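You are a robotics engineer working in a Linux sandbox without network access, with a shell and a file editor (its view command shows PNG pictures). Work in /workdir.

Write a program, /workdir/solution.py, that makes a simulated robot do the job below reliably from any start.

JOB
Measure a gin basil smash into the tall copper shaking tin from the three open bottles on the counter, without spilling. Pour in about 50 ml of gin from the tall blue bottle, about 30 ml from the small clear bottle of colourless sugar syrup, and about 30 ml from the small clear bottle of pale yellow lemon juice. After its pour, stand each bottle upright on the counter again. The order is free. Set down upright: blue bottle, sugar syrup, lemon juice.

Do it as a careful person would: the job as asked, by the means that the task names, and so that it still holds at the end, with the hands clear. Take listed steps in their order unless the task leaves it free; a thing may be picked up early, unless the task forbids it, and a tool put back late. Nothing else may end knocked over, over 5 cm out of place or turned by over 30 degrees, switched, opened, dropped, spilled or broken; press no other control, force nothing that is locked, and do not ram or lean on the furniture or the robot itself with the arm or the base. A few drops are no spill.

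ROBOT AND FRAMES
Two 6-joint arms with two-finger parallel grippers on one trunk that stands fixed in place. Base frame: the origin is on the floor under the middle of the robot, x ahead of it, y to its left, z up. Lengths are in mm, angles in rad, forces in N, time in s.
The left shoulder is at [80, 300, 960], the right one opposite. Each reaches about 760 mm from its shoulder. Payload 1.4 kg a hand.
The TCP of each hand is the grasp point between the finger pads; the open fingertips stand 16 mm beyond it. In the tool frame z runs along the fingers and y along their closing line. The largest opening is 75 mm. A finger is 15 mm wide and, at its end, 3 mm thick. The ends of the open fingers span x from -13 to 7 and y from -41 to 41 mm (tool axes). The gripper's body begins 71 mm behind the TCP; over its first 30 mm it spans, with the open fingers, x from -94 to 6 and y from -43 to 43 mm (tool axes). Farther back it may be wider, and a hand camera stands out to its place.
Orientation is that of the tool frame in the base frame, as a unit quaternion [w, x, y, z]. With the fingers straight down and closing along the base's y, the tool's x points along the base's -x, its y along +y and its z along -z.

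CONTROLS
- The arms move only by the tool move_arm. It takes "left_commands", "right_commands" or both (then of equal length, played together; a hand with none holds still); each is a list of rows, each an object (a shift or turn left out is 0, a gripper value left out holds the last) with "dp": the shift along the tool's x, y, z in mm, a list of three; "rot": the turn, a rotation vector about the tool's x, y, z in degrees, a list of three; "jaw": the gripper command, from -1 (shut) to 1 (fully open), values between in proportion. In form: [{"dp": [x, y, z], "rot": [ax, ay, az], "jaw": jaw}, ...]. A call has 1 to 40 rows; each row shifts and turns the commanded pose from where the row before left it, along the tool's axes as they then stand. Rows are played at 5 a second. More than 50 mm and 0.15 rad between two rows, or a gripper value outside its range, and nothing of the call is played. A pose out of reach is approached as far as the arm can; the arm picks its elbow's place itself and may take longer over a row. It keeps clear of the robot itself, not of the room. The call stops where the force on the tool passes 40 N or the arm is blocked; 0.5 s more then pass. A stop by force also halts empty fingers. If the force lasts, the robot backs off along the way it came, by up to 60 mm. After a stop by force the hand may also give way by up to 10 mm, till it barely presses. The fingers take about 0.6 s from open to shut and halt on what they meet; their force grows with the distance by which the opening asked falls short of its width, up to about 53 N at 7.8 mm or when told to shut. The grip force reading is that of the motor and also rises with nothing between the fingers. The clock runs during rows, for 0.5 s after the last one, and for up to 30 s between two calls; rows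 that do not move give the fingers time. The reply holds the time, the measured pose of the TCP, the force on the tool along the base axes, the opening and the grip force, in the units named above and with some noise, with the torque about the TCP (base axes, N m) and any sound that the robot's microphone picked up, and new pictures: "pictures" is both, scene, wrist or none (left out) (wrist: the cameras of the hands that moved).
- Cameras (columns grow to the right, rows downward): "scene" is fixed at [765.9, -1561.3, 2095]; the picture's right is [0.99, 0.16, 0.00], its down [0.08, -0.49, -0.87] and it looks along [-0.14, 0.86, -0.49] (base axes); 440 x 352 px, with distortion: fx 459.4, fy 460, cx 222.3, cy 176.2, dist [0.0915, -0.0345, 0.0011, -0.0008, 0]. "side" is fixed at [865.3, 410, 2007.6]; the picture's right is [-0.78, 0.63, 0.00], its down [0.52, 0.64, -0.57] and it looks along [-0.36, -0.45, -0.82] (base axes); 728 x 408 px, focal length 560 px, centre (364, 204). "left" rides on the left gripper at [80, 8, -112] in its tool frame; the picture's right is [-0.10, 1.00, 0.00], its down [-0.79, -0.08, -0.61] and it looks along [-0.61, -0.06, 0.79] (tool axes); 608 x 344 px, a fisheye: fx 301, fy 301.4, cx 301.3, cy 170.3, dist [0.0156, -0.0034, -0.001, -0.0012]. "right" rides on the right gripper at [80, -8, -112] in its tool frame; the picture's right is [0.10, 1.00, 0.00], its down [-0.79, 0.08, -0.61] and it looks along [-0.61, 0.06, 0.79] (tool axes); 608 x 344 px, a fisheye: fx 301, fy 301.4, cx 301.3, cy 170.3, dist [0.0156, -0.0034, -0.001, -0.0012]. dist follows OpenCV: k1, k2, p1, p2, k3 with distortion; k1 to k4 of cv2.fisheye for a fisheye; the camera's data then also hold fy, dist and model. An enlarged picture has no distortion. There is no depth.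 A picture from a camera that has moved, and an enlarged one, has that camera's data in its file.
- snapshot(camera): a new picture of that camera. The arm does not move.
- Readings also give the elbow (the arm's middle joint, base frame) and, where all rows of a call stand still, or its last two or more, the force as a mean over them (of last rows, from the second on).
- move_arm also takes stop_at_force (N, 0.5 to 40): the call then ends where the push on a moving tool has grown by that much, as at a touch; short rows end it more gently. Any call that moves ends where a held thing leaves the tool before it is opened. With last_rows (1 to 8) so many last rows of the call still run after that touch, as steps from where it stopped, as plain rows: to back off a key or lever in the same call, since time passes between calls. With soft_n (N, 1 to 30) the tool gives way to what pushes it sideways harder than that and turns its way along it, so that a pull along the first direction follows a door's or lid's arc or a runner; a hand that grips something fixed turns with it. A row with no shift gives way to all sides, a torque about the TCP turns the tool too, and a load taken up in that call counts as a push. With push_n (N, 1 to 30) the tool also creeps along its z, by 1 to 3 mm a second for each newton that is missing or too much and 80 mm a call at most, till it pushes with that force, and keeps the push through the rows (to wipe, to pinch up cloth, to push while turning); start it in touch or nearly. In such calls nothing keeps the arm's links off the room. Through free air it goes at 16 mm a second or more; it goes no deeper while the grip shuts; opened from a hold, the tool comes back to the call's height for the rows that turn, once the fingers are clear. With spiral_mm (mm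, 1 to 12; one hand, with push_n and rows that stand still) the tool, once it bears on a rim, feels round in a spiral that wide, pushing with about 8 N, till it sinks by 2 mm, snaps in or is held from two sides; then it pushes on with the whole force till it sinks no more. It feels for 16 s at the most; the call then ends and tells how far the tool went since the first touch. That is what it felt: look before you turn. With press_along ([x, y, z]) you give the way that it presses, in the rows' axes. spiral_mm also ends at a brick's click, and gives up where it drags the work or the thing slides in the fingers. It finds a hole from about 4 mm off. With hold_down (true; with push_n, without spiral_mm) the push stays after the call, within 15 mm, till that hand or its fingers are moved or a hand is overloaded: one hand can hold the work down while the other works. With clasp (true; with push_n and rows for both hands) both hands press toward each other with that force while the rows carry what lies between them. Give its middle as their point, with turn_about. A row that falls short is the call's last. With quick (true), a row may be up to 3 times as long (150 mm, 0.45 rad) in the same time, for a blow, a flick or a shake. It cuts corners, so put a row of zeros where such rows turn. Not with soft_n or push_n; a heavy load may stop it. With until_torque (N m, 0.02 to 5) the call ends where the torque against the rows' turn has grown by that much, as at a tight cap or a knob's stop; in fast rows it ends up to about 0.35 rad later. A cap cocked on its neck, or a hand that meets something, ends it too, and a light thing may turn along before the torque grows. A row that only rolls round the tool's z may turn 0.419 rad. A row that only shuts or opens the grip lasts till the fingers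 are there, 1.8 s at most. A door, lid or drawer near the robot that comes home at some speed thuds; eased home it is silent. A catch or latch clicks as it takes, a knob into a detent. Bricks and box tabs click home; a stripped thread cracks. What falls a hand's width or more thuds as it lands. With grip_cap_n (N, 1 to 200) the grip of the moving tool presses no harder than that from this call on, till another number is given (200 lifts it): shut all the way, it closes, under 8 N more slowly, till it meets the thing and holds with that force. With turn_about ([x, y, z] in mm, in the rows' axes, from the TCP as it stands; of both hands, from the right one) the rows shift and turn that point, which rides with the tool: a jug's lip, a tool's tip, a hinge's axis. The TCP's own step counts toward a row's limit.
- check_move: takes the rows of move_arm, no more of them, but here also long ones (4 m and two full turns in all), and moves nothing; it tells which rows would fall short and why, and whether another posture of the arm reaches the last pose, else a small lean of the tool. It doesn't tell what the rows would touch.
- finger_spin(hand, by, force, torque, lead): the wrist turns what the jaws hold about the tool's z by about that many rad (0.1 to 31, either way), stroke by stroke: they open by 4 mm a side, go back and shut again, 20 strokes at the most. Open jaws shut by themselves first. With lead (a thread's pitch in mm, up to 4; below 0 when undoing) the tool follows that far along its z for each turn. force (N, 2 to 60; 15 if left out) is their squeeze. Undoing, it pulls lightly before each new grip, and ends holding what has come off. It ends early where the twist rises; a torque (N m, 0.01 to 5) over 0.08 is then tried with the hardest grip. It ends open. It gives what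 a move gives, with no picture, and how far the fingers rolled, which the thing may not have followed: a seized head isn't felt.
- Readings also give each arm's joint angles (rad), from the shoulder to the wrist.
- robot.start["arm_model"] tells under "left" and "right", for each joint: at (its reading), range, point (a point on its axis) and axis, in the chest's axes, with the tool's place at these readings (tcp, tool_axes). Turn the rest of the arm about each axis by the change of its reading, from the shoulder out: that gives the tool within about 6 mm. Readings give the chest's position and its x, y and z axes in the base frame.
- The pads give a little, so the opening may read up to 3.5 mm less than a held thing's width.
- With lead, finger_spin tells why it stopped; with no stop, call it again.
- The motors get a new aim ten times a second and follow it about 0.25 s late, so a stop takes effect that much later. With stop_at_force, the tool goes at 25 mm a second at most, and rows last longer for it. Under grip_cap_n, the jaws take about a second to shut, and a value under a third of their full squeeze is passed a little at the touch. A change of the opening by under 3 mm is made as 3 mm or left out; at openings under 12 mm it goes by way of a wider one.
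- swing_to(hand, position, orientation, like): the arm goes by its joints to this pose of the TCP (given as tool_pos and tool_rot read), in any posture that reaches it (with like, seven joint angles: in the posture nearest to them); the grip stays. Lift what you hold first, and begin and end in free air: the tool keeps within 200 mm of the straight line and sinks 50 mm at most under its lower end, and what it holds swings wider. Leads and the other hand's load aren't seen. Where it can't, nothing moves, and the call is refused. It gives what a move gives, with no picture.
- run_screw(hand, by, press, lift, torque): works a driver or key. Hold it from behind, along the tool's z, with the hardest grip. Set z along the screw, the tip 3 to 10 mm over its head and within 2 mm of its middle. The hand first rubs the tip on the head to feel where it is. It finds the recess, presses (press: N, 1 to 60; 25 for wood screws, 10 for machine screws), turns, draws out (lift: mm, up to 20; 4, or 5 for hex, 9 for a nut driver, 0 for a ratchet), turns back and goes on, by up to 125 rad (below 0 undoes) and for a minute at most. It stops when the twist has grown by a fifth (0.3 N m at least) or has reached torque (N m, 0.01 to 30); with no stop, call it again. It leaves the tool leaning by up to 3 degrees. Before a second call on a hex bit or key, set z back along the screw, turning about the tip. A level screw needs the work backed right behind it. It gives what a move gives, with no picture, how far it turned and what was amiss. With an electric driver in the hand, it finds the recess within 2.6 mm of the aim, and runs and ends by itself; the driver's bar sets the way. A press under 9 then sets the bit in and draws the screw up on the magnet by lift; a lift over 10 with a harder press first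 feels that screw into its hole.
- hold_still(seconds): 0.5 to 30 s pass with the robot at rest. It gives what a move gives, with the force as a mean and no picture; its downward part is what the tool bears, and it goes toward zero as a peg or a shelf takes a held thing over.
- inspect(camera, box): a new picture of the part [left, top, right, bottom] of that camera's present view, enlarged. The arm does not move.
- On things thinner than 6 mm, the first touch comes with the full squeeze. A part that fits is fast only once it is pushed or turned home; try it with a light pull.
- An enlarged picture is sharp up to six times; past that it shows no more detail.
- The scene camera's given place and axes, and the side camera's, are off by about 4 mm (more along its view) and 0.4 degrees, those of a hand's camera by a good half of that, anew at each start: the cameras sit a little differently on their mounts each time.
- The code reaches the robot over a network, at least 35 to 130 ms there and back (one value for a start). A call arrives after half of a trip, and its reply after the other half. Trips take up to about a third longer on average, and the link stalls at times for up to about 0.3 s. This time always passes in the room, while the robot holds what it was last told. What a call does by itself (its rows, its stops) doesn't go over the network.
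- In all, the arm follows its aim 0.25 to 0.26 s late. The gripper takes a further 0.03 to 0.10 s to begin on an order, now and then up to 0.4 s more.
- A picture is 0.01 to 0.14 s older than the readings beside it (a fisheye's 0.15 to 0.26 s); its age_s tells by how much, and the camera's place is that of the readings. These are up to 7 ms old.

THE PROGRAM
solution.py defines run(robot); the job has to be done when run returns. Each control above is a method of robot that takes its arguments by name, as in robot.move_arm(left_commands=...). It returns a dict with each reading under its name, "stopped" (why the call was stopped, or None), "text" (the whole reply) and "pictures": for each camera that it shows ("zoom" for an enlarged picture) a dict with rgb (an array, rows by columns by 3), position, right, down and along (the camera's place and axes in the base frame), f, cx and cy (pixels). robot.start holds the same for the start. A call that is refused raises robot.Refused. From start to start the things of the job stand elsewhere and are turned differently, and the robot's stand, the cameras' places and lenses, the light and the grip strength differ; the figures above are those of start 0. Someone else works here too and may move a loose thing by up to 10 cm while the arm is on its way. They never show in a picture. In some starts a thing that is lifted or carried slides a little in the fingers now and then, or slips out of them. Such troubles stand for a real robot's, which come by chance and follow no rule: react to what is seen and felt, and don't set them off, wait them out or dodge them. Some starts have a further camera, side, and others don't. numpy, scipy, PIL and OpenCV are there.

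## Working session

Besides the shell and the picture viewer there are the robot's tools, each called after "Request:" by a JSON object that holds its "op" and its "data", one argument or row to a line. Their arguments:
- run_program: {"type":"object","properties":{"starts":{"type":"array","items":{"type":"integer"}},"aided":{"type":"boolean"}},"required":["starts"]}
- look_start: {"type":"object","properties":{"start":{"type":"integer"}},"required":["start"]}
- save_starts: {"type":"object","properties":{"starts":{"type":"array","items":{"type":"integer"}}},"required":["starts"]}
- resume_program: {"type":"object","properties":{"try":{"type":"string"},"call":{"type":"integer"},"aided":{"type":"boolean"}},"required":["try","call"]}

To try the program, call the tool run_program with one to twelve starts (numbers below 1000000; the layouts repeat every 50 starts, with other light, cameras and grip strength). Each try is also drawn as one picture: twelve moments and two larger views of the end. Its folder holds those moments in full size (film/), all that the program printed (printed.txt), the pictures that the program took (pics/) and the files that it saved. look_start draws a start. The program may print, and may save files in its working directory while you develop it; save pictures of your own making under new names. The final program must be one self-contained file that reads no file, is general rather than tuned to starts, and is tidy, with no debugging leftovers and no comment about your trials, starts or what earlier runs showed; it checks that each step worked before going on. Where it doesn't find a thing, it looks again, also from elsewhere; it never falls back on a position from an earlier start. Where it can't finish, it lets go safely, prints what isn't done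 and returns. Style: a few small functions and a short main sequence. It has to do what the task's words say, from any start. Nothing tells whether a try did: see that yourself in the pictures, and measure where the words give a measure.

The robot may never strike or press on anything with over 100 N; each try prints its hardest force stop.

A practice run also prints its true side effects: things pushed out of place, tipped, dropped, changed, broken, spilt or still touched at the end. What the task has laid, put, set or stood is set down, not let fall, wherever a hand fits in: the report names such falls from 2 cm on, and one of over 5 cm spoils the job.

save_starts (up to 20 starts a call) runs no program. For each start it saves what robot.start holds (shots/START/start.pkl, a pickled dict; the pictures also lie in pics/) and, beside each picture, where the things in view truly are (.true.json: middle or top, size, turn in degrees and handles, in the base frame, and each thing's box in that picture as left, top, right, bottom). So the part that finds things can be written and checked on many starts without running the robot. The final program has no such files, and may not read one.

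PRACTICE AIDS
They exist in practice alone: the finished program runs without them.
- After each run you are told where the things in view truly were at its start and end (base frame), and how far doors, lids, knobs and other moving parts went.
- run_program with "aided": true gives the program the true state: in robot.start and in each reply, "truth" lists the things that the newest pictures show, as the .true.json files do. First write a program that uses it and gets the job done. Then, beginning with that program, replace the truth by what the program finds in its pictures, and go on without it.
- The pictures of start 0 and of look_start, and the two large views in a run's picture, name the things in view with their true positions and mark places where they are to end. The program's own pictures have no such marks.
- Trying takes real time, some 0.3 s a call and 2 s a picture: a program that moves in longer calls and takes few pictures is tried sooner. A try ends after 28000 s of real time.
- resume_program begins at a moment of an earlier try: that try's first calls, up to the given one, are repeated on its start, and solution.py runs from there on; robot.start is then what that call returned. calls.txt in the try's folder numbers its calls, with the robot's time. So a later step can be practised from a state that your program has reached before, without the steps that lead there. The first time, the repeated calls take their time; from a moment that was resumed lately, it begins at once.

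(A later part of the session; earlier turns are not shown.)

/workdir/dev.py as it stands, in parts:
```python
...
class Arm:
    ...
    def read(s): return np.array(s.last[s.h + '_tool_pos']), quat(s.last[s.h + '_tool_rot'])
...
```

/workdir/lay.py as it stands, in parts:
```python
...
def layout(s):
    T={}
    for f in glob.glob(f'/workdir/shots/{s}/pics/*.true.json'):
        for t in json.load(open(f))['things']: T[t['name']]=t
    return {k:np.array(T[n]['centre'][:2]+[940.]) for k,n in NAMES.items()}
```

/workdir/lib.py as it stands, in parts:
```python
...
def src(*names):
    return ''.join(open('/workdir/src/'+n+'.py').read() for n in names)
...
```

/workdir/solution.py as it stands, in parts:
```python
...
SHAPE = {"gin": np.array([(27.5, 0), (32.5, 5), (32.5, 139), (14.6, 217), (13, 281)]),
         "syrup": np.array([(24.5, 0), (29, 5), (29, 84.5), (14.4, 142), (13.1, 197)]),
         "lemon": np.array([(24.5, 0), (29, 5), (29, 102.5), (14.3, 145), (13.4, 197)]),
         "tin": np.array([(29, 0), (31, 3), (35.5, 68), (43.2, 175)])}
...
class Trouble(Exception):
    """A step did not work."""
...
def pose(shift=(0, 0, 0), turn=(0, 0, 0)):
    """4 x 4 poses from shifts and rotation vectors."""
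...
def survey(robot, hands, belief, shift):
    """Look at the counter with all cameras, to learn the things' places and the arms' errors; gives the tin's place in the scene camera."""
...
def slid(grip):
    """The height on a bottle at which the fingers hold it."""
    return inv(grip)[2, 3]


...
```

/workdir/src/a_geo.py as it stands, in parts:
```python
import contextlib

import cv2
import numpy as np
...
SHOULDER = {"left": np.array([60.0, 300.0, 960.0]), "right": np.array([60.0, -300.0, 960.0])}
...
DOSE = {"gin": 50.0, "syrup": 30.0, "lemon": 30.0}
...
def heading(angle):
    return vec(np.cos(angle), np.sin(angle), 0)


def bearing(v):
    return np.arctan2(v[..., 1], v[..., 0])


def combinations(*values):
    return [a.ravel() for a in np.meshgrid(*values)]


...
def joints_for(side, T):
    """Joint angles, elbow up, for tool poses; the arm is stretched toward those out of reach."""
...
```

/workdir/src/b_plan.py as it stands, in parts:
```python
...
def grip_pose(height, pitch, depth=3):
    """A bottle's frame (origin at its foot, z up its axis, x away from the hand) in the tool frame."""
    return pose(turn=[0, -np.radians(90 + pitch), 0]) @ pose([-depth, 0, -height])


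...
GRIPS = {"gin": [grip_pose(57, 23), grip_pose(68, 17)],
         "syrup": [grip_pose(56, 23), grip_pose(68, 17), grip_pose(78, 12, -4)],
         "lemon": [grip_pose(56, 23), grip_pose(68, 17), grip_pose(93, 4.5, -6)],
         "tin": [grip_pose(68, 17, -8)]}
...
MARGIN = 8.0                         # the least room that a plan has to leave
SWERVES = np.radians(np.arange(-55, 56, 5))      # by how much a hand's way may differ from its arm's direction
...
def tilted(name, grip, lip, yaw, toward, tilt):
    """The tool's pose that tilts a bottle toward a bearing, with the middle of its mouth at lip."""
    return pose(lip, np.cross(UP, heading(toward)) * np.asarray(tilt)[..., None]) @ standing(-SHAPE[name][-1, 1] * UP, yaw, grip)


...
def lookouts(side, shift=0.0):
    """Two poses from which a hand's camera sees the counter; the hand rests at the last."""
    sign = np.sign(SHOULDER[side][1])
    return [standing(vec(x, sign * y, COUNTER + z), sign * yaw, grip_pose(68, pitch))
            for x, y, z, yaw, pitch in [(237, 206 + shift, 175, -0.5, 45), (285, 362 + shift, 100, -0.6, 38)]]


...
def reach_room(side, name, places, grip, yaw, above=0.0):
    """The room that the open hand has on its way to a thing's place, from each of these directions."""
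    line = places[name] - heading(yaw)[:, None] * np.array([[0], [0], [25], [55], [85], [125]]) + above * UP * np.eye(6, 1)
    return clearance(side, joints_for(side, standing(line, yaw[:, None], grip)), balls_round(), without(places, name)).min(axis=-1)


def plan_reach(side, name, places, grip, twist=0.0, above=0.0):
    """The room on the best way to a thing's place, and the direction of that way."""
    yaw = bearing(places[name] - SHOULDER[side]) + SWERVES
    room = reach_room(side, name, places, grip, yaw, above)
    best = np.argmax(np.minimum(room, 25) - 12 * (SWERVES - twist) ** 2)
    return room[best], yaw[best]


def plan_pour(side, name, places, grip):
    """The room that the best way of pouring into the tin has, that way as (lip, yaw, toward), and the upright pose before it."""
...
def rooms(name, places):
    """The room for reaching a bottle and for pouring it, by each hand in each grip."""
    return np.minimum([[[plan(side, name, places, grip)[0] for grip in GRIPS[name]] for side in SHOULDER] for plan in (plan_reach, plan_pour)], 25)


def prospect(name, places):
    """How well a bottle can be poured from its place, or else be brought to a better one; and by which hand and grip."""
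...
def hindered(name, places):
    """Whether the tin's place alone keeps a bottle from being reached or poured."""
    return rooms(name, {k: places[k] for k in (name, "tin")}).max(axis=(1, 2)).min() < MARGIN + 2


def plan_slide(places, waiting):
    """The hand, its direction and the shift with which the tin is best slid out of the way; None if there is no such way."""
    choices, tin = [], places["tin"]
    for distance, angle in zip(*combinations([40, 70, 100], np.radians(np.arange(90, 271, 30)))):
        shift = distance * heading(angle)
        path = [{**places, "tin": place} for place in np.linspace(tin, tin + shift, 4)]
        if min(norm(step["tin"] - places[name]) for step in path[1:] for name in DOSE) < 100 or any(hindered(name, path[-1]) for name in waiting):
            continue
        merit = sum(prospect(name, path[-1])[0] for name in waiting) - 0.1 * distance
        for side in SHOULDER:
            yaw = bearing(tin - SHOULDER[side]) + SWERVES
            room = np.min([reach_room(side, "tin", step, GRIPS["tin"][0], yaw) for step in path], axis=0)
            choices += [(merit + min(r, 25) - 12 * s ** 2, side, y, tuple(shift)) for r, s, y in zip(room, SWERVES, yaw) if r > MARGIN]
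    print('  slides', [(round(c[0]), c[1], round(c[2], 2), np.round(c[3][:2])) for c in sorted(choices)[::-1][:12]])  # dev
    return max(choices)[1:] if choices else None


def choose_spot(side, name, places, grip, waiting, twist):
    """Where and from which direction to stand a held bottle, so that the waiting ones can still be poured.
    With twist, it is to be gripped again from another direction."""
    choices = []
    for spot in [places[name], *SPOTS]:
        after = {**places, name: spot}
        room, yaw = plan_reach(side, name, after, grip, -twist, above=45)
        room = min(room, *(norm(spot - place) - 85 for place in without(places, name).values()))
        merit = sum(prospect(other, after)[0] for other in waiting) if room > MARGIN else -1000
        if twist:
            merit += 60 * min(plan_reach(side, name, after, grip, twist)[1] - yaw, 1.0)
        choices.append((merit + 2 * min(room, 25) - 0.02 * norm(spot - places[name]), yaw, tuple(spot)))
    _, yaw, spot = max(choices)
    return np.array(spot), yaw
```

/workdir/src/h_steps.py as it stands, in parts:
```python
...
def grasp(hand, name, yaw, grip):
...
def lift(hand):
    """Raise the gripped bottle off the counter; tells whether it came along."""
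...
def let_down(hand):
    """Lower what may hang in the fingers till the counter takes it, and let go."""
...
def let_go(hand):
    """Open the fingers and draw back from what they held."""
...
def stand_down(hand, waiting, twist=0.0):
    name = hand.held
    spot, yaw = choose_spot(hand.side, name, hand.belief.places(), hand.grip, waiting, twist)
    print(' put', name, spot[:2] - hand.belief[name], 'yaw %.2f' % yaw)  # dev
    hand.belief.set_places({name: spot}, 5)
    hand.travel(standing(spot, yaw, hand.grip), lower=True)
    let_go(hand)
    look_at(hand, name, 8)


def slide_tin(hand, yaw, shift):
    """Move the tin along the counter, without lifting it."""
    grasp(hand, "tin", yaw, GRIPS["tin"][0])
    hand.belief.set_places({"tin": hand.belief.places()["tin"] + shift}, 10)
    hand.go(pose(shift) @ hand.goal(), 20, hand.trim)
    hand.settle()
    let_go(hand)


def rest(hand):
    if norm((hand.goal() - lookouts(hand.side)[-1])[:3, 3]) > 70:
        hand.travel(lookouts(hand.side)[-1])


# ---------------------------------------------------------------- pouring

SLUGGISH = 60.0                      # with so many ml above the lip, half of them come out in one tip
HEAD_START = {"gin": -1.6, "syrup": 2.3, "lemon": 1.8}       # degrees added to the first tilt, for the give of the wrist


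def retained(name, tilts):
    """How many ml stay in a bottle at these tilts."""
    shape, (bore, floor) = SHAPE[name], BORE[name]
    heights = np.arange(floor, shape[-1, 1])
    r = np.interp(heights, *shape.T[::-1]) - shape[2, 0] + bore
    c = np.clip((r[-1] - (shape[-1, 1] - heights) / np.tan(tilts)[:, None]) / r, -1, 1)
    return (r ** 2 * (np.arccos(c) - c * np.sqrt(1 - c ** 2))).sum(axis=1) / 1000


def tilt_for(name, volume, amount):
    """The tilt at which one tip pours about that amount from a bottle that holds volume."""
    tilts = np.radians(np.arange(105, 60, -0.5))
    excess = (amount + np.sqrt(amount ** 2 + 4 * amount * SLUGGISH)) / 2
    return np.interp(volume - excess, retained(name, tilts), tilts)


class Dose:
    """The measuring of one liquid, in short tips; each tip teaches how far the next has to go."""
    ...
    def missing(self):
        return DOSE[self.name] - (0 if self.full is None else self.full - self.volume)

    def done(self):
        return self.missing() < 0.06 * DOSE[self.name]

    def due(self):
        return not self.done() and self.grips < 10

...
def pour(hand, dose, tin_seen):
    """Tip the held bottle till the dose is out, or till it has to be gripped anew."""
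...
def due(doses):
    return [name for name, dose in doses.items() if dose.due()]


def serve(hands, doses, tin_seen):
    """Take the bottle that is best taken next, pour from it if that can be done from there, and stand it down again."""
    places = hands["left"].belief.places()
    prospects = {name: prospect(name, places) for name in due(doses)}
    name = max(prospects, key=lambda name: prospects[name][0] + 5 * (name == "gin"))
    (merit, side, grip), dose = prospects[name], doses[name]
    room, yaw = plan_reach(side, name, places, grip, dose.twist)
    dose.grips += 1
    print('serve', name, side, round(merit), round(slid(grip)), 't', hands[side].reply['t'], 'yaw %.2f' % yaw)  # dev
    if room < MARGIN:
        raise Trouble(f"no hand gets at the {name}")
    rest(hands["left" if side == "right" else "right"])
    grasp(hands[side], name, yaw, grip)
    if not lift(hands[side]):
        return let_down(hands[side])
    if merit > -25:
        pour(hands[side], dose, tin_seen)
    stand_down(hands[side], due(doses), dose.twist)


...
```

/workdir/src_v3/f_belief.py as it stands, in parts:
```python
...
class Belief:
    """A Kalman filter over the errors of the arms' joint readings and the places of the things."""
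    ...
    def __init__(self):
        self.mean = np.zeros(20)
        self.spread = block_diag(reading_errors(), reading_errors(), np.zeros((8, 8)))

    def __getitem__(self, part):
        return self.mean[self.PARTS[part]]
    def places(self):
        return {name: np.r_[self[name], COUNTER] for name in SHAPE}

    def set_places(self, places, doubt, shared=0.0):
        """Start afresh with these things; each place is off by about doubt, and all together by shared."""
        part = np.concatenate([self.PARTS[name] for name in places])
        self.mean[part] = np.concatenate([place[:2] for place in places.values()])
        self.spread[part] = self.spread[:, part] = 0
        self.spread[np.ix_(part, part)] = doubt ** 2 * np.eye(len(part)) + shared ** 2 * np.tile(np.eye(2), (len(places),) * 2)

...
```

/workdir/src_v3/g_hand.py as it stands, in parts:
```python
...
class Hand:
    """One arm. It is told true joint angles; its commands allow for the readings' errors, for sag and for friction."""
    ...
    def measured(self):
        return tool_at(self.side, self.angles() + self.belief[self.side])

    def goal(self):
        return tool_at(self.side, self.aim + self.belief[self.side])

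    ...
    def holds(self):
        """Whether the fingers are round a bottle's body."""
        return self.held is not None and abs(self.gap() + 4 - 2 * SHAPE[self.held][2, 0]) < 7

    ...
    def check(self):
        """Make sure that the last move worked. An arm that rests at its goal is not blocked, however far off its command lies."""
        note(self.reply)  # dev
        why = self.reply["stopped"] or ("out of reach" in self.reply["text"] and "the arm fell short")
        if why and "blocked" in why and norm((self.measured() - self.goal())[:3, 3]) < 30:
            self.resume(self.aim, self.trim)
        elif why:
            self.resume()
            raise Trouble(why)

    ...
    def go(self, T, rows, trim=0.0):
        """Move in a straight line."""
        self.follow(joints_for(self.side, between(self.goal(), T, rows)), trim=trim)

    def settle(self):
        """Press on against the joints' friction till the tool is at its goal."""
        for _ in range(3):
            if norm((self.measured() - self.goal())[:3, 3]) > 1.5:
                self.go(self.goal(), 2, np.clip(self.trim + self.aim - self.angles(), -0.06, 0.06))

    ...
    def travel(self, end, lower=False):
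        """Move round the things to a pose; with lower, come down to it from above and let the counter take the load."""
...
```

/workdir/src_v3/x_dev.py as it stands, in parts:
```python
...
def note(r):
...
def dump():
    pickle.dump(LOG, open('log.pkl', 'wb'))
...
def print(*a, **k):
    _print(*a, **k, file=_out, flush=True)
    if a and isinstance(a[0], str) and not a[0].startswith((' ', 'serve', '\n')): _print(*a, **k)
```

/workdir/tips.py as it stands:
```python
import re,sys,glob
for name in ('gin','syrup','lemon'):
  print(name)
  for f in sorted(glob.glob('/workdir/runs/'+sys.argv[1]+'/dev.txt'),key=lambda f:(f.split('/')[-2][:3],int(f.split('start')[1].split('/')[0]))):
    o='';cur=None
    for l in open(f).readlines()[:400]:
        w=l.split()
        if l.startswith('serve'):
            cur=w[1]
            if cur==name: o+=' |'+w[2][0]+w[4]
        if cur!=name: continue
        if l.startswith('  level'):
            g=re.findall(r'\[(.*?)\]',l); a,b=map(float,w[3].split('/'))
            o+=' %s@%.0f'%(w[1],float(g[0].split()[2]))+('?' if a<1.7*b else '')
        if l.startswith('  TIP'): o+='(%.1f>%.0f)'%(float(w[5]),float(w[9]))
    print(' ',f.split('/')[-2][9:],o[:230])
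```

View /workdir/runs/049_start0/film.png

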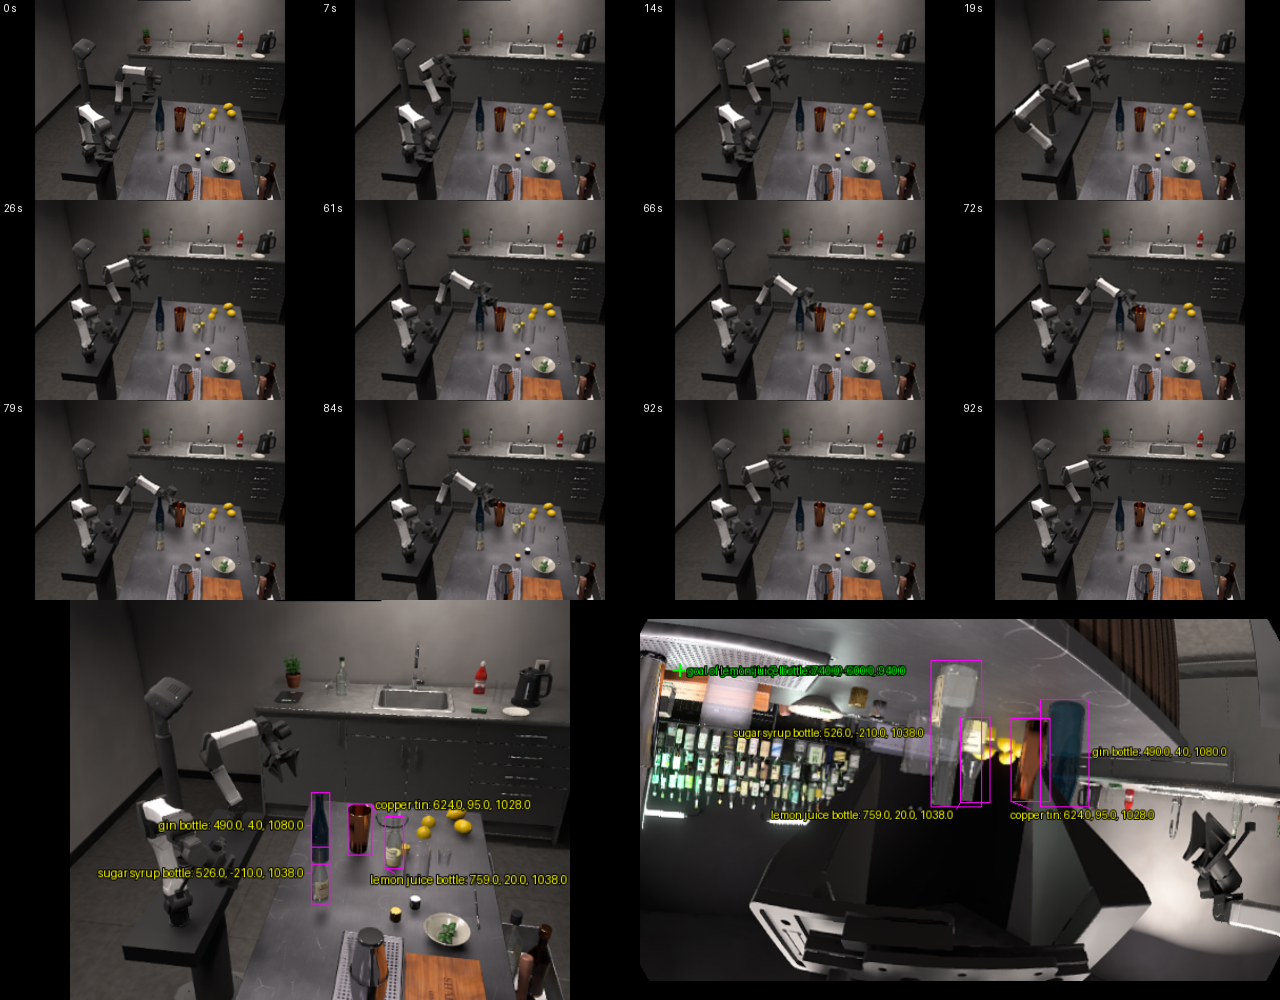

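```bash
cd /workdir; python3 - <<'EOF'
p='src/b_plan.py'; s=open(p).read()
old=s[s.index('def plan_slide('):s.index('def choose_spot(')]
new='''def helpful_shifts(places, waiting):
    """Shifts of the tin after which the waiting bottles can be reached and poured."""
    distance, angle = combinations([40, 65, 90, 115, 140], np.radians(np.arange(70, 291, 20)))
    return [shift for shift in distance[:, None] * heading(angle)
            if all(rooms(name, {**places, "tin": places["tin"] + shift}).max(axis=(1, 2)).min() > MARGIN + 5 for name in waiting)]


def plan_slide(places, shifts):
    """The room for the best of these shifts of the tin, and the hand, its direction and that shift."""
    choices, tin = [(-100, -100, None, None, None)], places["tin"]
    for side, shift in itertools.product(SHOULDER, shifts):
        path, yaw = np.linspace(tin, tin + shift, 5), bearing(tin - SHOULDER[side]) + SWERVES
        room = np.min([reach_room(side, "tin", {**places, "tin": place}, GRIPS["tin"][0], yaw) for place in path], axis=0)
        room = np.minimum(room, min(norm(path - places[name], axis=1).min() for name in DOSE) - 78)
        merit = np.minimum(room, 20) - 5 * SWERVES ** 2 - 0.05 * norm(shift)
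        choices.append((merit.max(), room[merit.argmax()], side, yaw[merit.argmax()], shift))
    return max(choices, key=lambda choice: choice[0])[1:]


'''
s=s.replace(old,new)
s=s.replace('''def choose_spot(side, name, places, grip, waiting, twist):''','''def choose_spot(side, name, places, grip, waiting, twist, aloof):''')
s=s.replace('''    With twist, it is to be gripped again from another direction."""''','''    With twist, it is to be gripped again from another direction; with aloof, it has to leave room round the tin."""''')
s=s.replace('''        choices.append((merit + 2 * min(room, 25)''','''        merit += 0.12 * aloof * norm(spot - places["tin"])
        choices.append((merit + 2 * min(room, 25)''')
open(p,'w').write(s)
p='src/a_geo.py'; s=open(p).read()
s=s.replace('import contextlib\n','import contextlib\nimport itertools\n')
open(p,'w').write(s)
EOF
cat > t35.py <<'EOF'
from lib import *
exec(src('a_geo','b_plan'))
from lay import *
import time
from multiprocessing import Pool
def sim(P):
    o=' '.join(f'{k[0]}({v[0]:.0f},{v[1]:.0f})' for k,v in P.items())+'\n    '; waiting=list(DOSE); t=time.time(); home=None; ok=False
    for step in range(12):
        if home is None and any(hindered(n,P) for n in waiting): home=P['tin']
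        if any(not hindered(n,P) for n in waiting):
            c={n:prospect(n,P) for n in waiting}; n=max(c,key=lambda n:c[n][0]+5*(n=='gin')); m,side,grip=c[n]
            k=[i for i,g in enumerate(GRIPS[n]) if g is grip][0]
            r,yaw=plan_reach(side,n,P,grip); rp,(lip,y,tw),rd=plan_pour(side,n,P,grip)
            o+=f'| {n[0].upper()}{side[0]}{k} r{r:.0f} '
            if r<MARGIN: break
            if m>-25 and rp>MARGIN:
                waiting.remove(n); o+=f'p{rp:.0f} h{lip[2]-1115:.0f} w{np.degrees(tw-y):.0f} a{-(lip-P["tin"])@heading(y):.0f} s{np.degrees(y-bearing(P["tin"]-SHOULDER[side])):.0f} q{np.degrees(joints_for(side,tilted(n,grip,lip,y,tw,np.radians(70)))[2]):.0f} '
            else: o+='RELAY '
            spot,yaw=choose_spot(side,n,P,grip,waiting,0,home is not None)
            if norm(spot-P[n])>1: o+=f'>{spot[0]:.0f},{spot[1]:.0f} '
            P[n]=spot
        elif waiting or (home is not None and norm(home-P['tin'])>20):
            S=helpful_shifts(P,waiting) if waiting else [home-P['tin']]
            r,side,yaw,shift=plan_slide(P,S)
            o+=f'| TIN of {len(S)} r{r:.0f} '
            if r<MARGIN: break
            o+=f'{side} {np.degrees(yaw):.0f} {shift[:2].round()} '; P['tin']=P['tin']+shift
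        else: ok=True; break
    return o+('' if ok else ' FAIL')+f' {time.time()-t:.0f}s'
def one(k):
    if k>=1000:
        P=layout(0); rng=np.random.default_rng(k)
        if k>1000:
            for n in P: P[n]=P[n]+np.r_[rng.normal(0,4 if k<1004 else 25,2),0]
            if k>=1004: P['lemon'][0]=rng.uniform(715,755)
    else: P=layout(k)
    return f'{k} '+sim(P)
if __name__=='__main__':
    with Pool(2) as p:
        for r in p.imap(one,eval(sys.argv[1])): print(r,flush=True)
EOF
time python3 t35.py 'range(1000,1012)'
```

```text
1000 g(490,4) s(526,-210) l(759,20) t(633,29)
    | Gr0 r30 p18 h45 w-90 a-0 s0 q57 >450,-320 | Sr0 r25 p19 h82 w-90 a-0 s0 q46 >530,-243 | TIN of 16 r27 left -25 [-78. -45.] | Ll2 r25 RELAY >450,296 | Ll0 r29 p19 h82 w-90 a0 s0 q80 | TIN of 1 r27 left -33 [78. 45.]  112s
1001 g(494,3) s(522,-205) l(753,19) t(633,26)
    | Gl0 r30 p18 h45 w90 a0 s-18 q85 >450,296 | Sr0 r29 p19 h82 w-90 a-0 s0 q47 >450,-320 | TIN of 18 r27 left -26 [-78. -45.] | Ll2 r22 RELAY >530,-243 | Lr0 r24 p19 h82 w-90 a-0 s0 q85 | TIN of 1 r27 left -33 [78. 45.]  111s
1002 g(490,-3) s(531,-210) l(754,25) t(637,23)
    | Gl0 r30 p18 h45 w90 a0 s-18 q83 >450,296 | Sl0 r29 p19 h82 w90 a-0 s0 q58 >450,-243 | TIN of 20 r27 left -26 [-42. -50.] | Ll2 r17 RELAY >450,142 | Lr0 r29 p19 h82 w-90 a0 s0 q75 | TIN of 1 r27 right 27 [42. 50.]  111s
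1003 g(486,4) s(520,-212) l(759,26) t(639,31)
    | Gl0 r30 p18 h45 w90 a-0 s-18 q84 >450,296 | Sr0 r29 p19 h82 w-90 a-0 s9 q46 >450,-320 | TIN of 16 r27 left -25 [-78. -45.] | Ll2 r18 RELAY >530,-243 | Lr0 r24 p19 h82 w-90 a0 s0 q83 | TIN of 1 r27 left -32 [78. 45.]  117s
1004 g(490,2) s(532,-209) l(726,55) t(633,22)
    | Gr0 r30 p18 h45 w-90 a-0 s0 q58 >450,-320 | Sr0 r28 p19 h82 w-90 a-0 s0 q48 >530,-243 | TIN of 45 r21 left -26 [-39.   7.] | Ll2 r15 RELAY >450,296 | Ll0 r29 p19 h82 w-90 a0 s0 q76 | TIN of 1 r27 left -27 [39. -7.]  110s
1005 g(472,-1) s(512,-214) l(744,4) t(620,78)
    | Gr0 r30 p18 h45 w-90 a-0 s9 q61 >450,-12 | Sl0 r29 p19 h82 w-90 a-0 s0 q74 >450,-243 | Lr2 r14 RELAY >530,142 | Ll0 r29 p19 h82 w-90 a-0 s0 q74  39s
1006 g(519,-46) s(548,-165) l(742,56) t(622,-16)
    | Gr0 r26 p18 h45 w-90 a0 s0 q71 >450,-12 | Sl0 r26 p19 h82 w-90 a0 s0 q56 >450,142 | Ll2 r22 RELAY >530,-166 | Lr0 r29 p19 h82 w90 a-0 s0 q63  52s
1007 g(463,-28) s(529,-190) l(729,26) t(601,63)
    | Gr0 r30 p18 h45 w-90 a-0 s0 q62 >450,-320 | Sl0 r29 p19 h82 w-90 a-0 s0 q79 | TIN of 51 r27 left -24 [14. 38.] | Lr2 r14 RELAY >450,-89 | Ll0 r29 p19 h82 w-90 a-0 s0 q79 | TIN of 1 r27 left -20 [-14. -38.]  121s
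1008 g(480,-21) s(583,-169) l(726,44) t(622,21)
    | Gr0 r30 p18 h45 w-90 a-0 s0 q63 >450,-320 | Sl0 r29 p19 h82 w-90 a0 s0 q64 >450,-166 | TIN of 46 r27 left -26 [-39.   7.] | Ll2 r17 RELAY >450,296 | Ll0 r29 p19 h82 w-90 a0 s0 q79 | TIN of 1 r27 left -27 [39. -7.]  119s
1009 g(508,34) s(544,-212) l(716,49) t(652,88)
    | Gl0 r30 p18 h45 w90 a0 s-9 q81 >450,296 | Sl0 r29 p19 h82 w90 a-0 s0 q63 >450,-243 | TIN of 28 r-3  FAIL 75s
1010 g(448,17) s(520,-237) l(718,-18) t(644,63)
    | Gr0 r30 p18 h45 w-90 a0 s9 q54 >450,65 | Sr0 r29 p16 h75 w90 a12 s-18 q44 >530,-89 | Lr2 r22 RELAY >530,219 | Ll0 r29 p19 h82 w-90 a0 s0 q63  38s
1011 g(473,14) s(481,-202) l(754,31) t(622,86)
    | Gl0 r30 p18 h45 w90 a-0 s9 q72 >450,296 | Sr0 r29 p20 h82 w90 a6 s-18 q42 >450,-320 | TIN of 15 r23 left -1 [31. 85.] | Ll2 r17 RELAY >450,-166 | Ll0 r29 p19 h82 w90 a-0 s0 q73 | TIN of 1 r27 left 3 [-31. -85.]  84s
real	9m35.005s
user	15m52.722s
sys	1m2.571s
```

```bash
cd /workdir; python3 - <<'EOF'
p='src/b_plan.py'; s=open(p).read()
s=s.replace('grip_pose(93, 4.5, -6)','grip_pose(102, 0, -8)').replace('grip_pose(78, 12, -4)','grip_pose(82, 10, -8)')
s=s.replace('norm(path - places[name], axis=1)','norm(path[1:] - places[name], axis=1)')
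open(p,'w').write(s)
p='src/f_belief.py'; s=open(p).read()
s=s.replace('''np.zeros((8, 8)))
''','''np.zeros((8, 8)))
        self.home = None                 # where the tin belongs, if it has to be moved
''')
open(p,'w').write(s)
p='src/h_steps.py'; s=open(p).read()
s=s.replace("hand.grip, waiting, twist)","hand.grip, waiting, twist, hand.belief.home is not None)")
old=s[s.index('def slide_tin('):s.index('# ---------------------------------------------------------------- pouring')]
new='''def rest(hand):
    if norm((hand.goal() - lookouts(hand.side)[-1])[:3, 3]) > 70:
        hand.travel(lookouts(hand.side)[-1])


def working(hands, side):
    """That hand, once the other is out of its way."""
    rest(hands["left" if side == "right" else "right"])
    return hands[side]


def slide_tin(hands, belief, shifts):
    """Move the tin along the counter by the best of these shifts, without lifting it."""
    room, side, yaw, shift = plan_slide(belief.places(), shifts)
    print('slide', room, side, yaw, shift)  # dev
    if room < MARGIN:
        raise Trouble("no hand can move the tin")
    hand = working(hands, side)
    grasp(hand, "tin", yaw, GRIPS["tin"][0])
    belief.set_places({"tin": belief.places()["tin"] + shift}, 10)
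    hand.go(pose(shift) @ hand.goal(), 20, hand.trim)
    hand.settle()
    let_go(hand)


'''
s=s.replace(old,new)
old=s[s.index('def serve('):]
new='''def serve(hands, belief, doses, tin_seen):
    """Take the bottle that is best taken next, pour from it if that can be done from there, and stand it down again."""
    prospects = {name: prospect(name, belief.places()) for name in due(doses)}
    name = max(prospects, key=lambda name: prospects[name][0] + 5 * (name == "gin"))
    (merit, side, grip), dose = prospects[name], doses[name]
    room, yaw = plan_reach(side, name, belief.places(), grip, dose.twist)
    dose.grips += 1
    print('serve', name, side, round(merit), round(slid(grip)), 't', hands[side].reply['t'], 'yaw %.2f' % yaw)  # dev
    if room < MARGIN:
        raise Trouble(f"no hand gets at the {name}")
    hand = working(hands, side)
    grasp(hand, name, yaw, grip)
    if not lift(hand):
        return let_down(hand)
    if merit > -25:
        pour(hand, dose, tin_seen)
    stand_down(hand, due(doses), dose.twist)


def work(hands, belief, doses, tin_seen):
    """Pour what can be poured with the tin where it is, then slide the tin aside or home if need be; tells whether nothing is left to do."""
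    stuck = [name for name in due(doses) if hindered(name, belief.places())]
    if stuck and belief.home is None:
        belief.home = tin_seen
    while set(due(doses)) - set(stuck):
        serve(hands, belief, doses, tin_seen)
    if due(doses):
        slide_tin(hands, belief, helpful_shifts(belief.places(), due(doses)))
    elif belief.home is not None and norm(belief.home - tin_seen) > 25:
        slide_tin(hands, belief, [belief.home - tin_seen])
    else:
        return True


def withdraw(hand):
    """Stand down what the hand holds, and go clear of everything."""
    if hand.holds() and hand.load:
        stand_down(hand, [])
    elif hand.held or min(norm(hand.measured()[:2, 3] - hand.belief[name]) for name in SHAPE) < 80:
        let_down(hand)
    rest(hand)


def run(robot):
    note(robot.start)  # dev
    belief = Belief()
    hands = {side: Hand(robot, side, belief) for side in SHOULDER}
    doses, finished = {name: Dose(name) for name in DOSE}, False
    for attempt in range(14):
        try:
            finished = work(hands, belief, doses, survey(robot, hands, belief, shift=[0, -40, -20][attempt % 3]))
        except Trouble as trouble:
            print("Trouble:", trouble)
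        finally:  # dev
            print(' cpu', time.process_time())  # dev
            dump()  # dev
        for hand in hands.values():
            with contextlib.suppress(Trouble):
                withdraw(hand)
        if finished:
            break
    for dose in doses.values():
        print(f"{dose.name}: {DOSE[dose.name] - dose.missing():.0f} of {DOSE[dose.name]:.0f} ml poured", "" if dose.done() else "- not done")
    if belief.home is not None and not finished:
        print("The tin may not be back in its place.")
'''
s=s.replace(old,new)
open(p,'w').write(s)
p='src/g_hand.py'; s=open(p).read()
s=s.replace("[:3, 3]) < 30:","[:3, 3]) < 30 + 25 * self.load:")
open(p,'w').write(s)
p='src/x_dev.py'; s=open(p).read()
s=s.replace("> 1300","> 1800")
open(p,'w').write(s)
EOF
sh dev.sh; python3 -c "import ast;ast.parse(open('/workdir/solution.py').read())"
```

```text
(no output)
```

Request:
{"op": "run_program", "data": {
  "starts": [0,50,24,19],
  "aided": true
}}

```text
start 0: the program ran to its end; ended at 1075 s after 461 calls; force stops 0; side effects: none; picture: runs/050_start0/film.png
truly, at the start (base frame, mm): gin bottle middle [490.0, 4.0, 1080.0], turned -100.0 degrees; copper tin middle [633.0, 29.0, 1028.0], turned -15.0 degrees; mixing counter top [740.0, -600.0, 940.0], turned -90.0 degrees; sugar syrup bottle middle [526.0, -210.0, 1038.0], turned 37.0 degrees; lemon juice bottle middle [759.0, 20.0, 1038.0], turned -31.0 degrees; lemon juicer middle [740.0, 280.0, 973.0], turned -90.0 degrees
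truly, at the end (base frame, mm): gin bottle middle [450.0, 288.0, 1080.0], turned -78.0 degrees; copper tin middle [640.0, 19.0, 1028.0], turned -21.0 degrees; mixing counter top [740.0, -600.0, 940.0], turned -90.0 degrees; sugar syrup bottle middle [442.0, -320.0, 1038.0], turned 25.0 degrees; lemon juice bottle middle [526.0, -239.0, 1038.0], turned -70.0 degrees
truly, parts that move: top counter drawer slides from 0 (shut) to 400 (open) mm: 0 at the start, 0 to 0 on the way, 0 at the end
slide 27.241250451903397 left -0.4363022755860989 [-41.8 -49.8   0. ]
Trouble: the arm fell short
slide 27.241250451903397 left -0.5353188530359447 [44. 44.  0.]
gin: 47 of 50 ml poured 
syrup: 28 of 30 ml poured 
lemon: 30 of 30 ml poured

start 50: the program ran to its end; ended at 930 s after 414 calls; force stops 0; side effects: none; picture: runs/050_start50/film.png
truly, at the start (base frame, mm): gin bottle middle [490.0, 4.0, 1080.0], turned -100.0 degrees; copper tin middle [633.0, 29.0, 1028.0], turned -15.0 degrees; sugar syrup bottle middle [526.0, -210.0, 1038.0], turned 37.0 degrees; lemon juice bottle middle [759.0, 20.0, 1038.0], turned -31.0 degrees; lemon juicer middle [740.0, 280.0, 973.0], turned -90.0 degrees
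truly, at the end (base frame, mm): gin bottle middle [442.0, -316.0, 1080.0], turned -134.0 degrees; copper tin middle [635.0, 25.0, 1028.0], turned -22.0 degrees; mixing counter top [740.0, -600.0, 940.0], turned -90.0 degrees; sugar syrup bottle middle [517.0, -197.0, 1038.0], turned 23.0 degrees; lemon juice bottle middle [445.0, 293.0, 1038.0], turned 2.0 degrees
slide 27.241250451903397 left -0.4452595772085522 [-41.8 -49.8   0. ]
slide 27.24125045190351 left -0.5365305881983841 [-39.4   6.9   0. ]
slide 27.24125045190351 left -0.5565364231468061 [72. 40.  0.]
gin: 52 of 50 ml poured 
syrup: 29 of 30 ml poured 
lemon: 30 of 30 ml poured

start 24: the program ran to its end; ended at 596 s after 281 calls; force stops 0; side effects: none; picture: runs/050_start24/film.png
truly, at the start (base frame, mm): gin bottle middle [483.0, 122.0, 1080.0], turned 143.0 degrees; copper tin middle [672.0, 4.0, 1028.0], turned 89.0 degrees; sugar syrup bottle middle [513.0, -137.0, 1038.0], turned 41.0 degrees; lemon juice bottle middle [553.0, 225.0, 1038.0], turned -116.0 degrees; spring strainer middle [500.0, -802.0, 950.0], turned -90.0 degrees; double rocks glass middle [700.0, -360.0, 1014.0], turned -90.0 degrees
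truly, at the end (base frame, mm): gin bottle middle [462.0, 41.0, 1080.0], turned 134.0 degrees; copper tin middle [672.0, 4.0, 1028.0], turned 89.0 degrees; mixing counter top [740.0, -450.0, 940.0], turned -90.0 degrees; sugar syrup bottle middle [502.0, -137.0, 1038.0], turned 42.0 degrees; lemon juice bottle middle [526.0, 290.0, 1038.0], turned -167.0 degrees; double rocks glass middle [700.0, -360.0, 1014.0], turned -90.0 degrees; drip grate top [718.0, -435.0, 962.0], turned -90.0 degrees
gin: 50 of 50 ml poured 
syrup: 29 of 30 ml poured 
lemon: 28 of 30 ml poured

start 19: the program ran to its end; ended at 566 s after 258 calls; force stops 0; side effects: none; picture: runs/050_start19/film.png
truly, at the start (base frame, mm): gin bottle middle [463.0, -119.0, 1080.0], turned 145.0 degrees; copper tin middle [725.0, 47.0, 1028.0], turned 7.0 degrees; sugar syrup bottle middle [695.0, -64.0, 1038.0], turned -171.0 degrees; lemon juice bottle middle [635.0, 259.0, 1038.0], turned 81.0 degrees; lemon juicer middle [740.0, 380.0, 973.0], turned -90.0 degrees
truly, at the end (base frame, mm): gin bottle middle [444.0, -89.0, 1080.0], turned 141.0 degrees; copper tin middle [725.0, 47.0, 1028.0], turned 7.0 degrees; sugar syrup bottle middle [514.0, 65.0, 1038.0], turned 175.0 degrees; lemon juice bottle middle [627.0, 247.0, 1038.0], turned 18.0 degrees; double rocks glass middle [700.0, -410.0, 1014.0], turned -90.0 degrees
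gin: 49 of 50 ml poured 
syrup: 29 of 30 ml poured 
lemon: 30 of 30 ml poured
```

```bash
cd /workdir; for s in 0 50; do echo == $s; grep -v "^   sight\|^    foot\|^   tin\|^$\|^    gain\|aligned\|  find\|  level\|  TIP" runs/050_start$s/dev.txt | cut -c1-260 | sed -n '/^slide/,$p'; done; python3 tips.py '050*'
```

```text
== 0
slide 27.241250451903397 left -0.4363022755860989 [-41.8 -49.8   0. ]
  look tin left [-9.2  5.6] err [-2.6  6.4] [ 1.   1.8 -0.8  2.4  0.2 -1.8]
  look tin left [-5.9  3.6] err [-8.5 10. ] [ 1.   1.7 -0.8  2.5  0.2 -1.8]
  gap 72.7
   note 739.5 ["left hand out of reach, approached as far as the arm can: row 1 (row 1: the arm can't take that pose from this posture; short by 0.0 mm and 0.07 rad)"]
Trouble: the arm fell short
 cpu 271.63611257
  errors {'gin': array([4.7, 0.6]), 'syrup': array([1.7, 3.2]), 'lemon': array([2.3, 2. ]), 'tin': array([1.8, 0.1])} [ 0.9  1.7 -0.9  2.6  0.1 -1.8 -0.5 -2.7  2.3 -3.7 -1.6  0.6]
serve lemon left -48 102 t 763.1 yaw -0.55
  look lemon left [-4.9  6.9] err [-2.6  9. ] [ 0.9  1.6 -0.8  2.5  0.1 -1.8]
  look lemon left [-4.1 -0.1] err [-6.7  8.9] [ 0.9  1.4 -0.7  2.5  0.1 -1.8]
  gap 57.6
  lifted lemon False [-11.7   2.3 115.5] 57.6 [  1.9  -2.8 -17.8] [976.0, 1175.0]
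 put lemon [-222.3 -271.9] yaw -0.86
  look lemon left [-1.4  3.6] err [-1.4  7.6] [ 0.9  1.4 -0.7  2.6  0.2 -1.8]
serve lemon right 19 56 t 774.4 yaw -0.66
  look lemon right [  8.2 -10.7] err [ 6.8 -3.1] [-0.5 -2.7  2.3 -3.7 -1.6  0.6]
  look lemon right [-0.4  0.3] err [ 6.4 -2.8] [-0.5 -2.5  2.2 -3.7 -1.7  0.5]
  gap 56.2
  lifted lemon True [ 2.3  0.3 53.1] 56.2 [  1.4   0.4 -10.4] [988.0, 1187.0]
  lip [ -7.5  14.1 257. ] -90.0 tin err [1.6 0.7]
 put lemon [-6.4  6.8] yaw -0.84
  look lemon right [2.4 1.3] err [ 6.4 -2.7] [-0.6 -2.5  2.3 -3.8 -1.8  0.5]
slide 27.241250451903397 left -0.5353188530359447 [44. 44.  0.]
  look tin left [-9.3  5.9] err [-7.4  6.6] [ 0.9  1.4 -0.7  2.6  0.1 -1.8]
  look tin left [-1.6  1.6] err [-9.   8.2] [ 0.9  1.4 -0.7  2.6  0.1 -1.8]
  gap 72.0
 cpu 341.492067931
  errors {'gin': array([5.5, 2.1]), 'syrup': array([4.4, 2.9]), 'lemon': array([4. , 2.7]), 'tin': array([3.2, 2.2])} [ 1.   1.4 -0.8  2.6  0.2 -1.7 -0.5 -2.4  2.2 -3.8 -1.7  0.5]
 cpu 373.095634362
gin: 47 of 50 ml poured 
syrup: 28 of 30 ml poured 
lemon: 30 of 30 ml poured 
== 50
slide 27.241250451903397 left -0.4452595772085522 [-41.8 -49.8   0. ]
  look tin left [-2.8  4.5] err [1.4 0.1] [ 0.5  2.5 -2.7  3.4  0.3 -0.9]
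  look tin left [-2.6  1.8] err [-1.3  1.9] [ 0.5  2.6 -2.9  3.6  0.2 -0.9]
  gap 71.2
 cpu 191.205558772
  errors {'gin': array([ 1. , -2.8]), 'syrup': array([ 3. , -2.8]), 'lemon': array([ 4.3, -2.8]), 'tin': array([ 2.7, -3.6])} [ 0.5  2.6 -2.9  3.6  0.1 -1.  -0.5 -2.   0.8 -3.  -1.4  0.3]
slide 27.24125045190351 left -0.5365305881983841 [-39.4   6.9   0. ]
  look tin left [-1.9 -0.3] err [ 0.8 -3.9] [ 0.5  2.6 -2.9  3.6  0.1 -1. ]
  look tin left [-2.1  1.5] err [-1.3 -2.4] [ 0.4  2.7 -3.1  3.7  0.1 -1. ]
  gap 73.8
 cpu 277.753111171
  errors {'gin': array([ 3.4, -1.2]), 'syrup': array([ 3.2, -2. ]), 'lemon': array([ 2.9, -1.7]), 'tin': array([ 2.4, -2.6])} [ 0.4  2.7 -3.2  3.9  0.  -1.1 -0.3 -1.9  0.8 -3.  -1.4  0.4]
serve lemon left -43 102 t 665.6 yaw -0.64
  look lemon left [-2.7  1.4] err [ 0.2 -0.3] [ 0.4  2.6 -3.1  3.9  0.  -1.1]
  look lemon left [0.1 1.6] err [0.3 1.3] [ 0.4  2.5 -2.9  3.8  0.1 -1.1]
  gap 57.4
  lifted lemon False [ -8.4   0.8 111.7] 57.4 [  2.7  -3.4 -22.6] [975.0, 1174.0]
 put lemon [-309.3  274.7] yaw -0.36
  look lemon left [-8.1  3.8] err [-8.1  8.8] [ 0.4  2.3 -2.6  3.6  0.1 -1.1]
serve lemon left 19 56 t 745.9 yaw -0.26
  look lemon left [ 5.3 -7.4] err [-2.7  1.4] [ 0.4  1.9 -1.9  3.3  0.1 -1.2]
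  look lemon left [-1.4  1.9] err [-4.1  3.3] [ 0.5  1.8 -1.7  3.1  0.2 -1.2]
  gap 57.3
  lifted lemon True [ 3.5 -0.2 55.3] 57.3 [ 0.4 -0.3 -5.9] [990.0, 1188.0]
  lip [  8.5  13.6 257. ] -90.0 tin err [ 1.2 -2.6]
 put lemon [0. 0.] yaw -0.28
  look lemon left [-4.5  1.1] err [-3.7  2.5] [ 0.5  1.7 -1.4  3.   0.2 -1.2]
slide 27.24125045190351 left -0.5565364231468061 [72. 40.  0.]
  look tin left [-4.4  0.9] err [-3.4 -1.6] [ 0.5  1.7 -1.5  3.   0.2 -1.2]
  look tin left [-4.6  3.9] err [-8.   2.3] [ 0.4  1.7 -1.5  3.   0.2 -1.2]
  gap 72.9
 cpu 336.661252105
  errors {'gin': array([ 1.3, -0.2]), 'syrup': array([ 2., -1.]), 'lemon': array([ 2. , -0.3]), 'tin': array([ 1., -1.])} [ 0.5  1.8 -1.6  3.2  0.2 -1.2 -0.1 -1.9  0.7 -2.9 -1.4  0.4]
 cpu 360.512052591
gin: 52 of 50 ml poured 
syrup: 29 of 30 ml poured 
lemon: 30 of 30 ml poured 
gin
  0  |l57 89.6@58 90.0@63(-0.6>-1) 91.0@76 |l57 88.2@57(0.6>5) 84.0@63(0.7>12) 83.8@63(1.0>1) 78.4@63(1.8>15) 66.8@66 |l57 74.4@58(1.5>11) 79.2@63? 74.6@64(0.6>-1) 73.8@70(1.1>2) |l57 72.8@61 72.6@70(0.5>1)
  19  |r57 73.2@56 66.6@55(-0.5>18) 60.2@60(-0.6>18) 55.4@60(-1.1>13)
  24  |r57 83.2@66 80.4@66(-0.6>8) 75.6@66(0.1>13) 73.8@67(0.1>5) 69.6@66(0.3>12) 69.0@67(0.1>2) 68.2@67(0.3>2) 65.2@67(0.5>8)
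  50  |r57 94.6@51 94.8@51(-0.6>-1) 94.8@51(0.6>0) 94.8@52(1.6>0) 89.6@53(2.7>14) 83.0@52(2.7>18) 78.0@53(2.3>14) 76.0@53(1.7>6)
syrup
  0  |r56 56.0@53 50.8@56(4.6>12) 46.4@56(4.5>10) 44.6@56(3.9>4) 43.2@56(3.7>3)
  19  |r56 |l56 59.4@55 47.2@55? 47.6@55(4.6>26) 47.0@55(1.7>1) 47.2@56(1.9>-0) 46.4@58(2.3>2)
  24  |r56 49.2@55 35.8@55 |r56 36.0@57(4.7>29)
  50  |l56 |l56 65.6@58 63.4@58(4.5>5) 58.8@59(5.5>10) 56.2@58(5.1>6) 55.4@59(5.0>2) 55.6@63(5.4>-0) 52.6@64(6.2>7)
lemon
  0  |l102 |r56 53.4@52 51.0@60(4.1>5) 45.6@60(5.0>12) 43.2@65(4.4>5) 40.8@65(4.2>5) 39.8@65(3.6>2)
  19  |l56 50.2@58? 50.6@58? |l56 49.8@62 40.4@62(4.2>21) 38.0@62(2.3>5) 36.4@69(1.8>4)
  24  |l56 89.6@56? 89.8@56? |l56 48.2@56 43.0@56(4.2>12) 38.8@56(4.1>9) 36.8@56(3.6>4) 35.4@56(3.4>3)
  50  |l102 |l56 62.0@55 57.0@56(4.0>11) 54.6@57(4.0>5) 53.8@57(4.1>2) 48.6@57(4.7>12)
```

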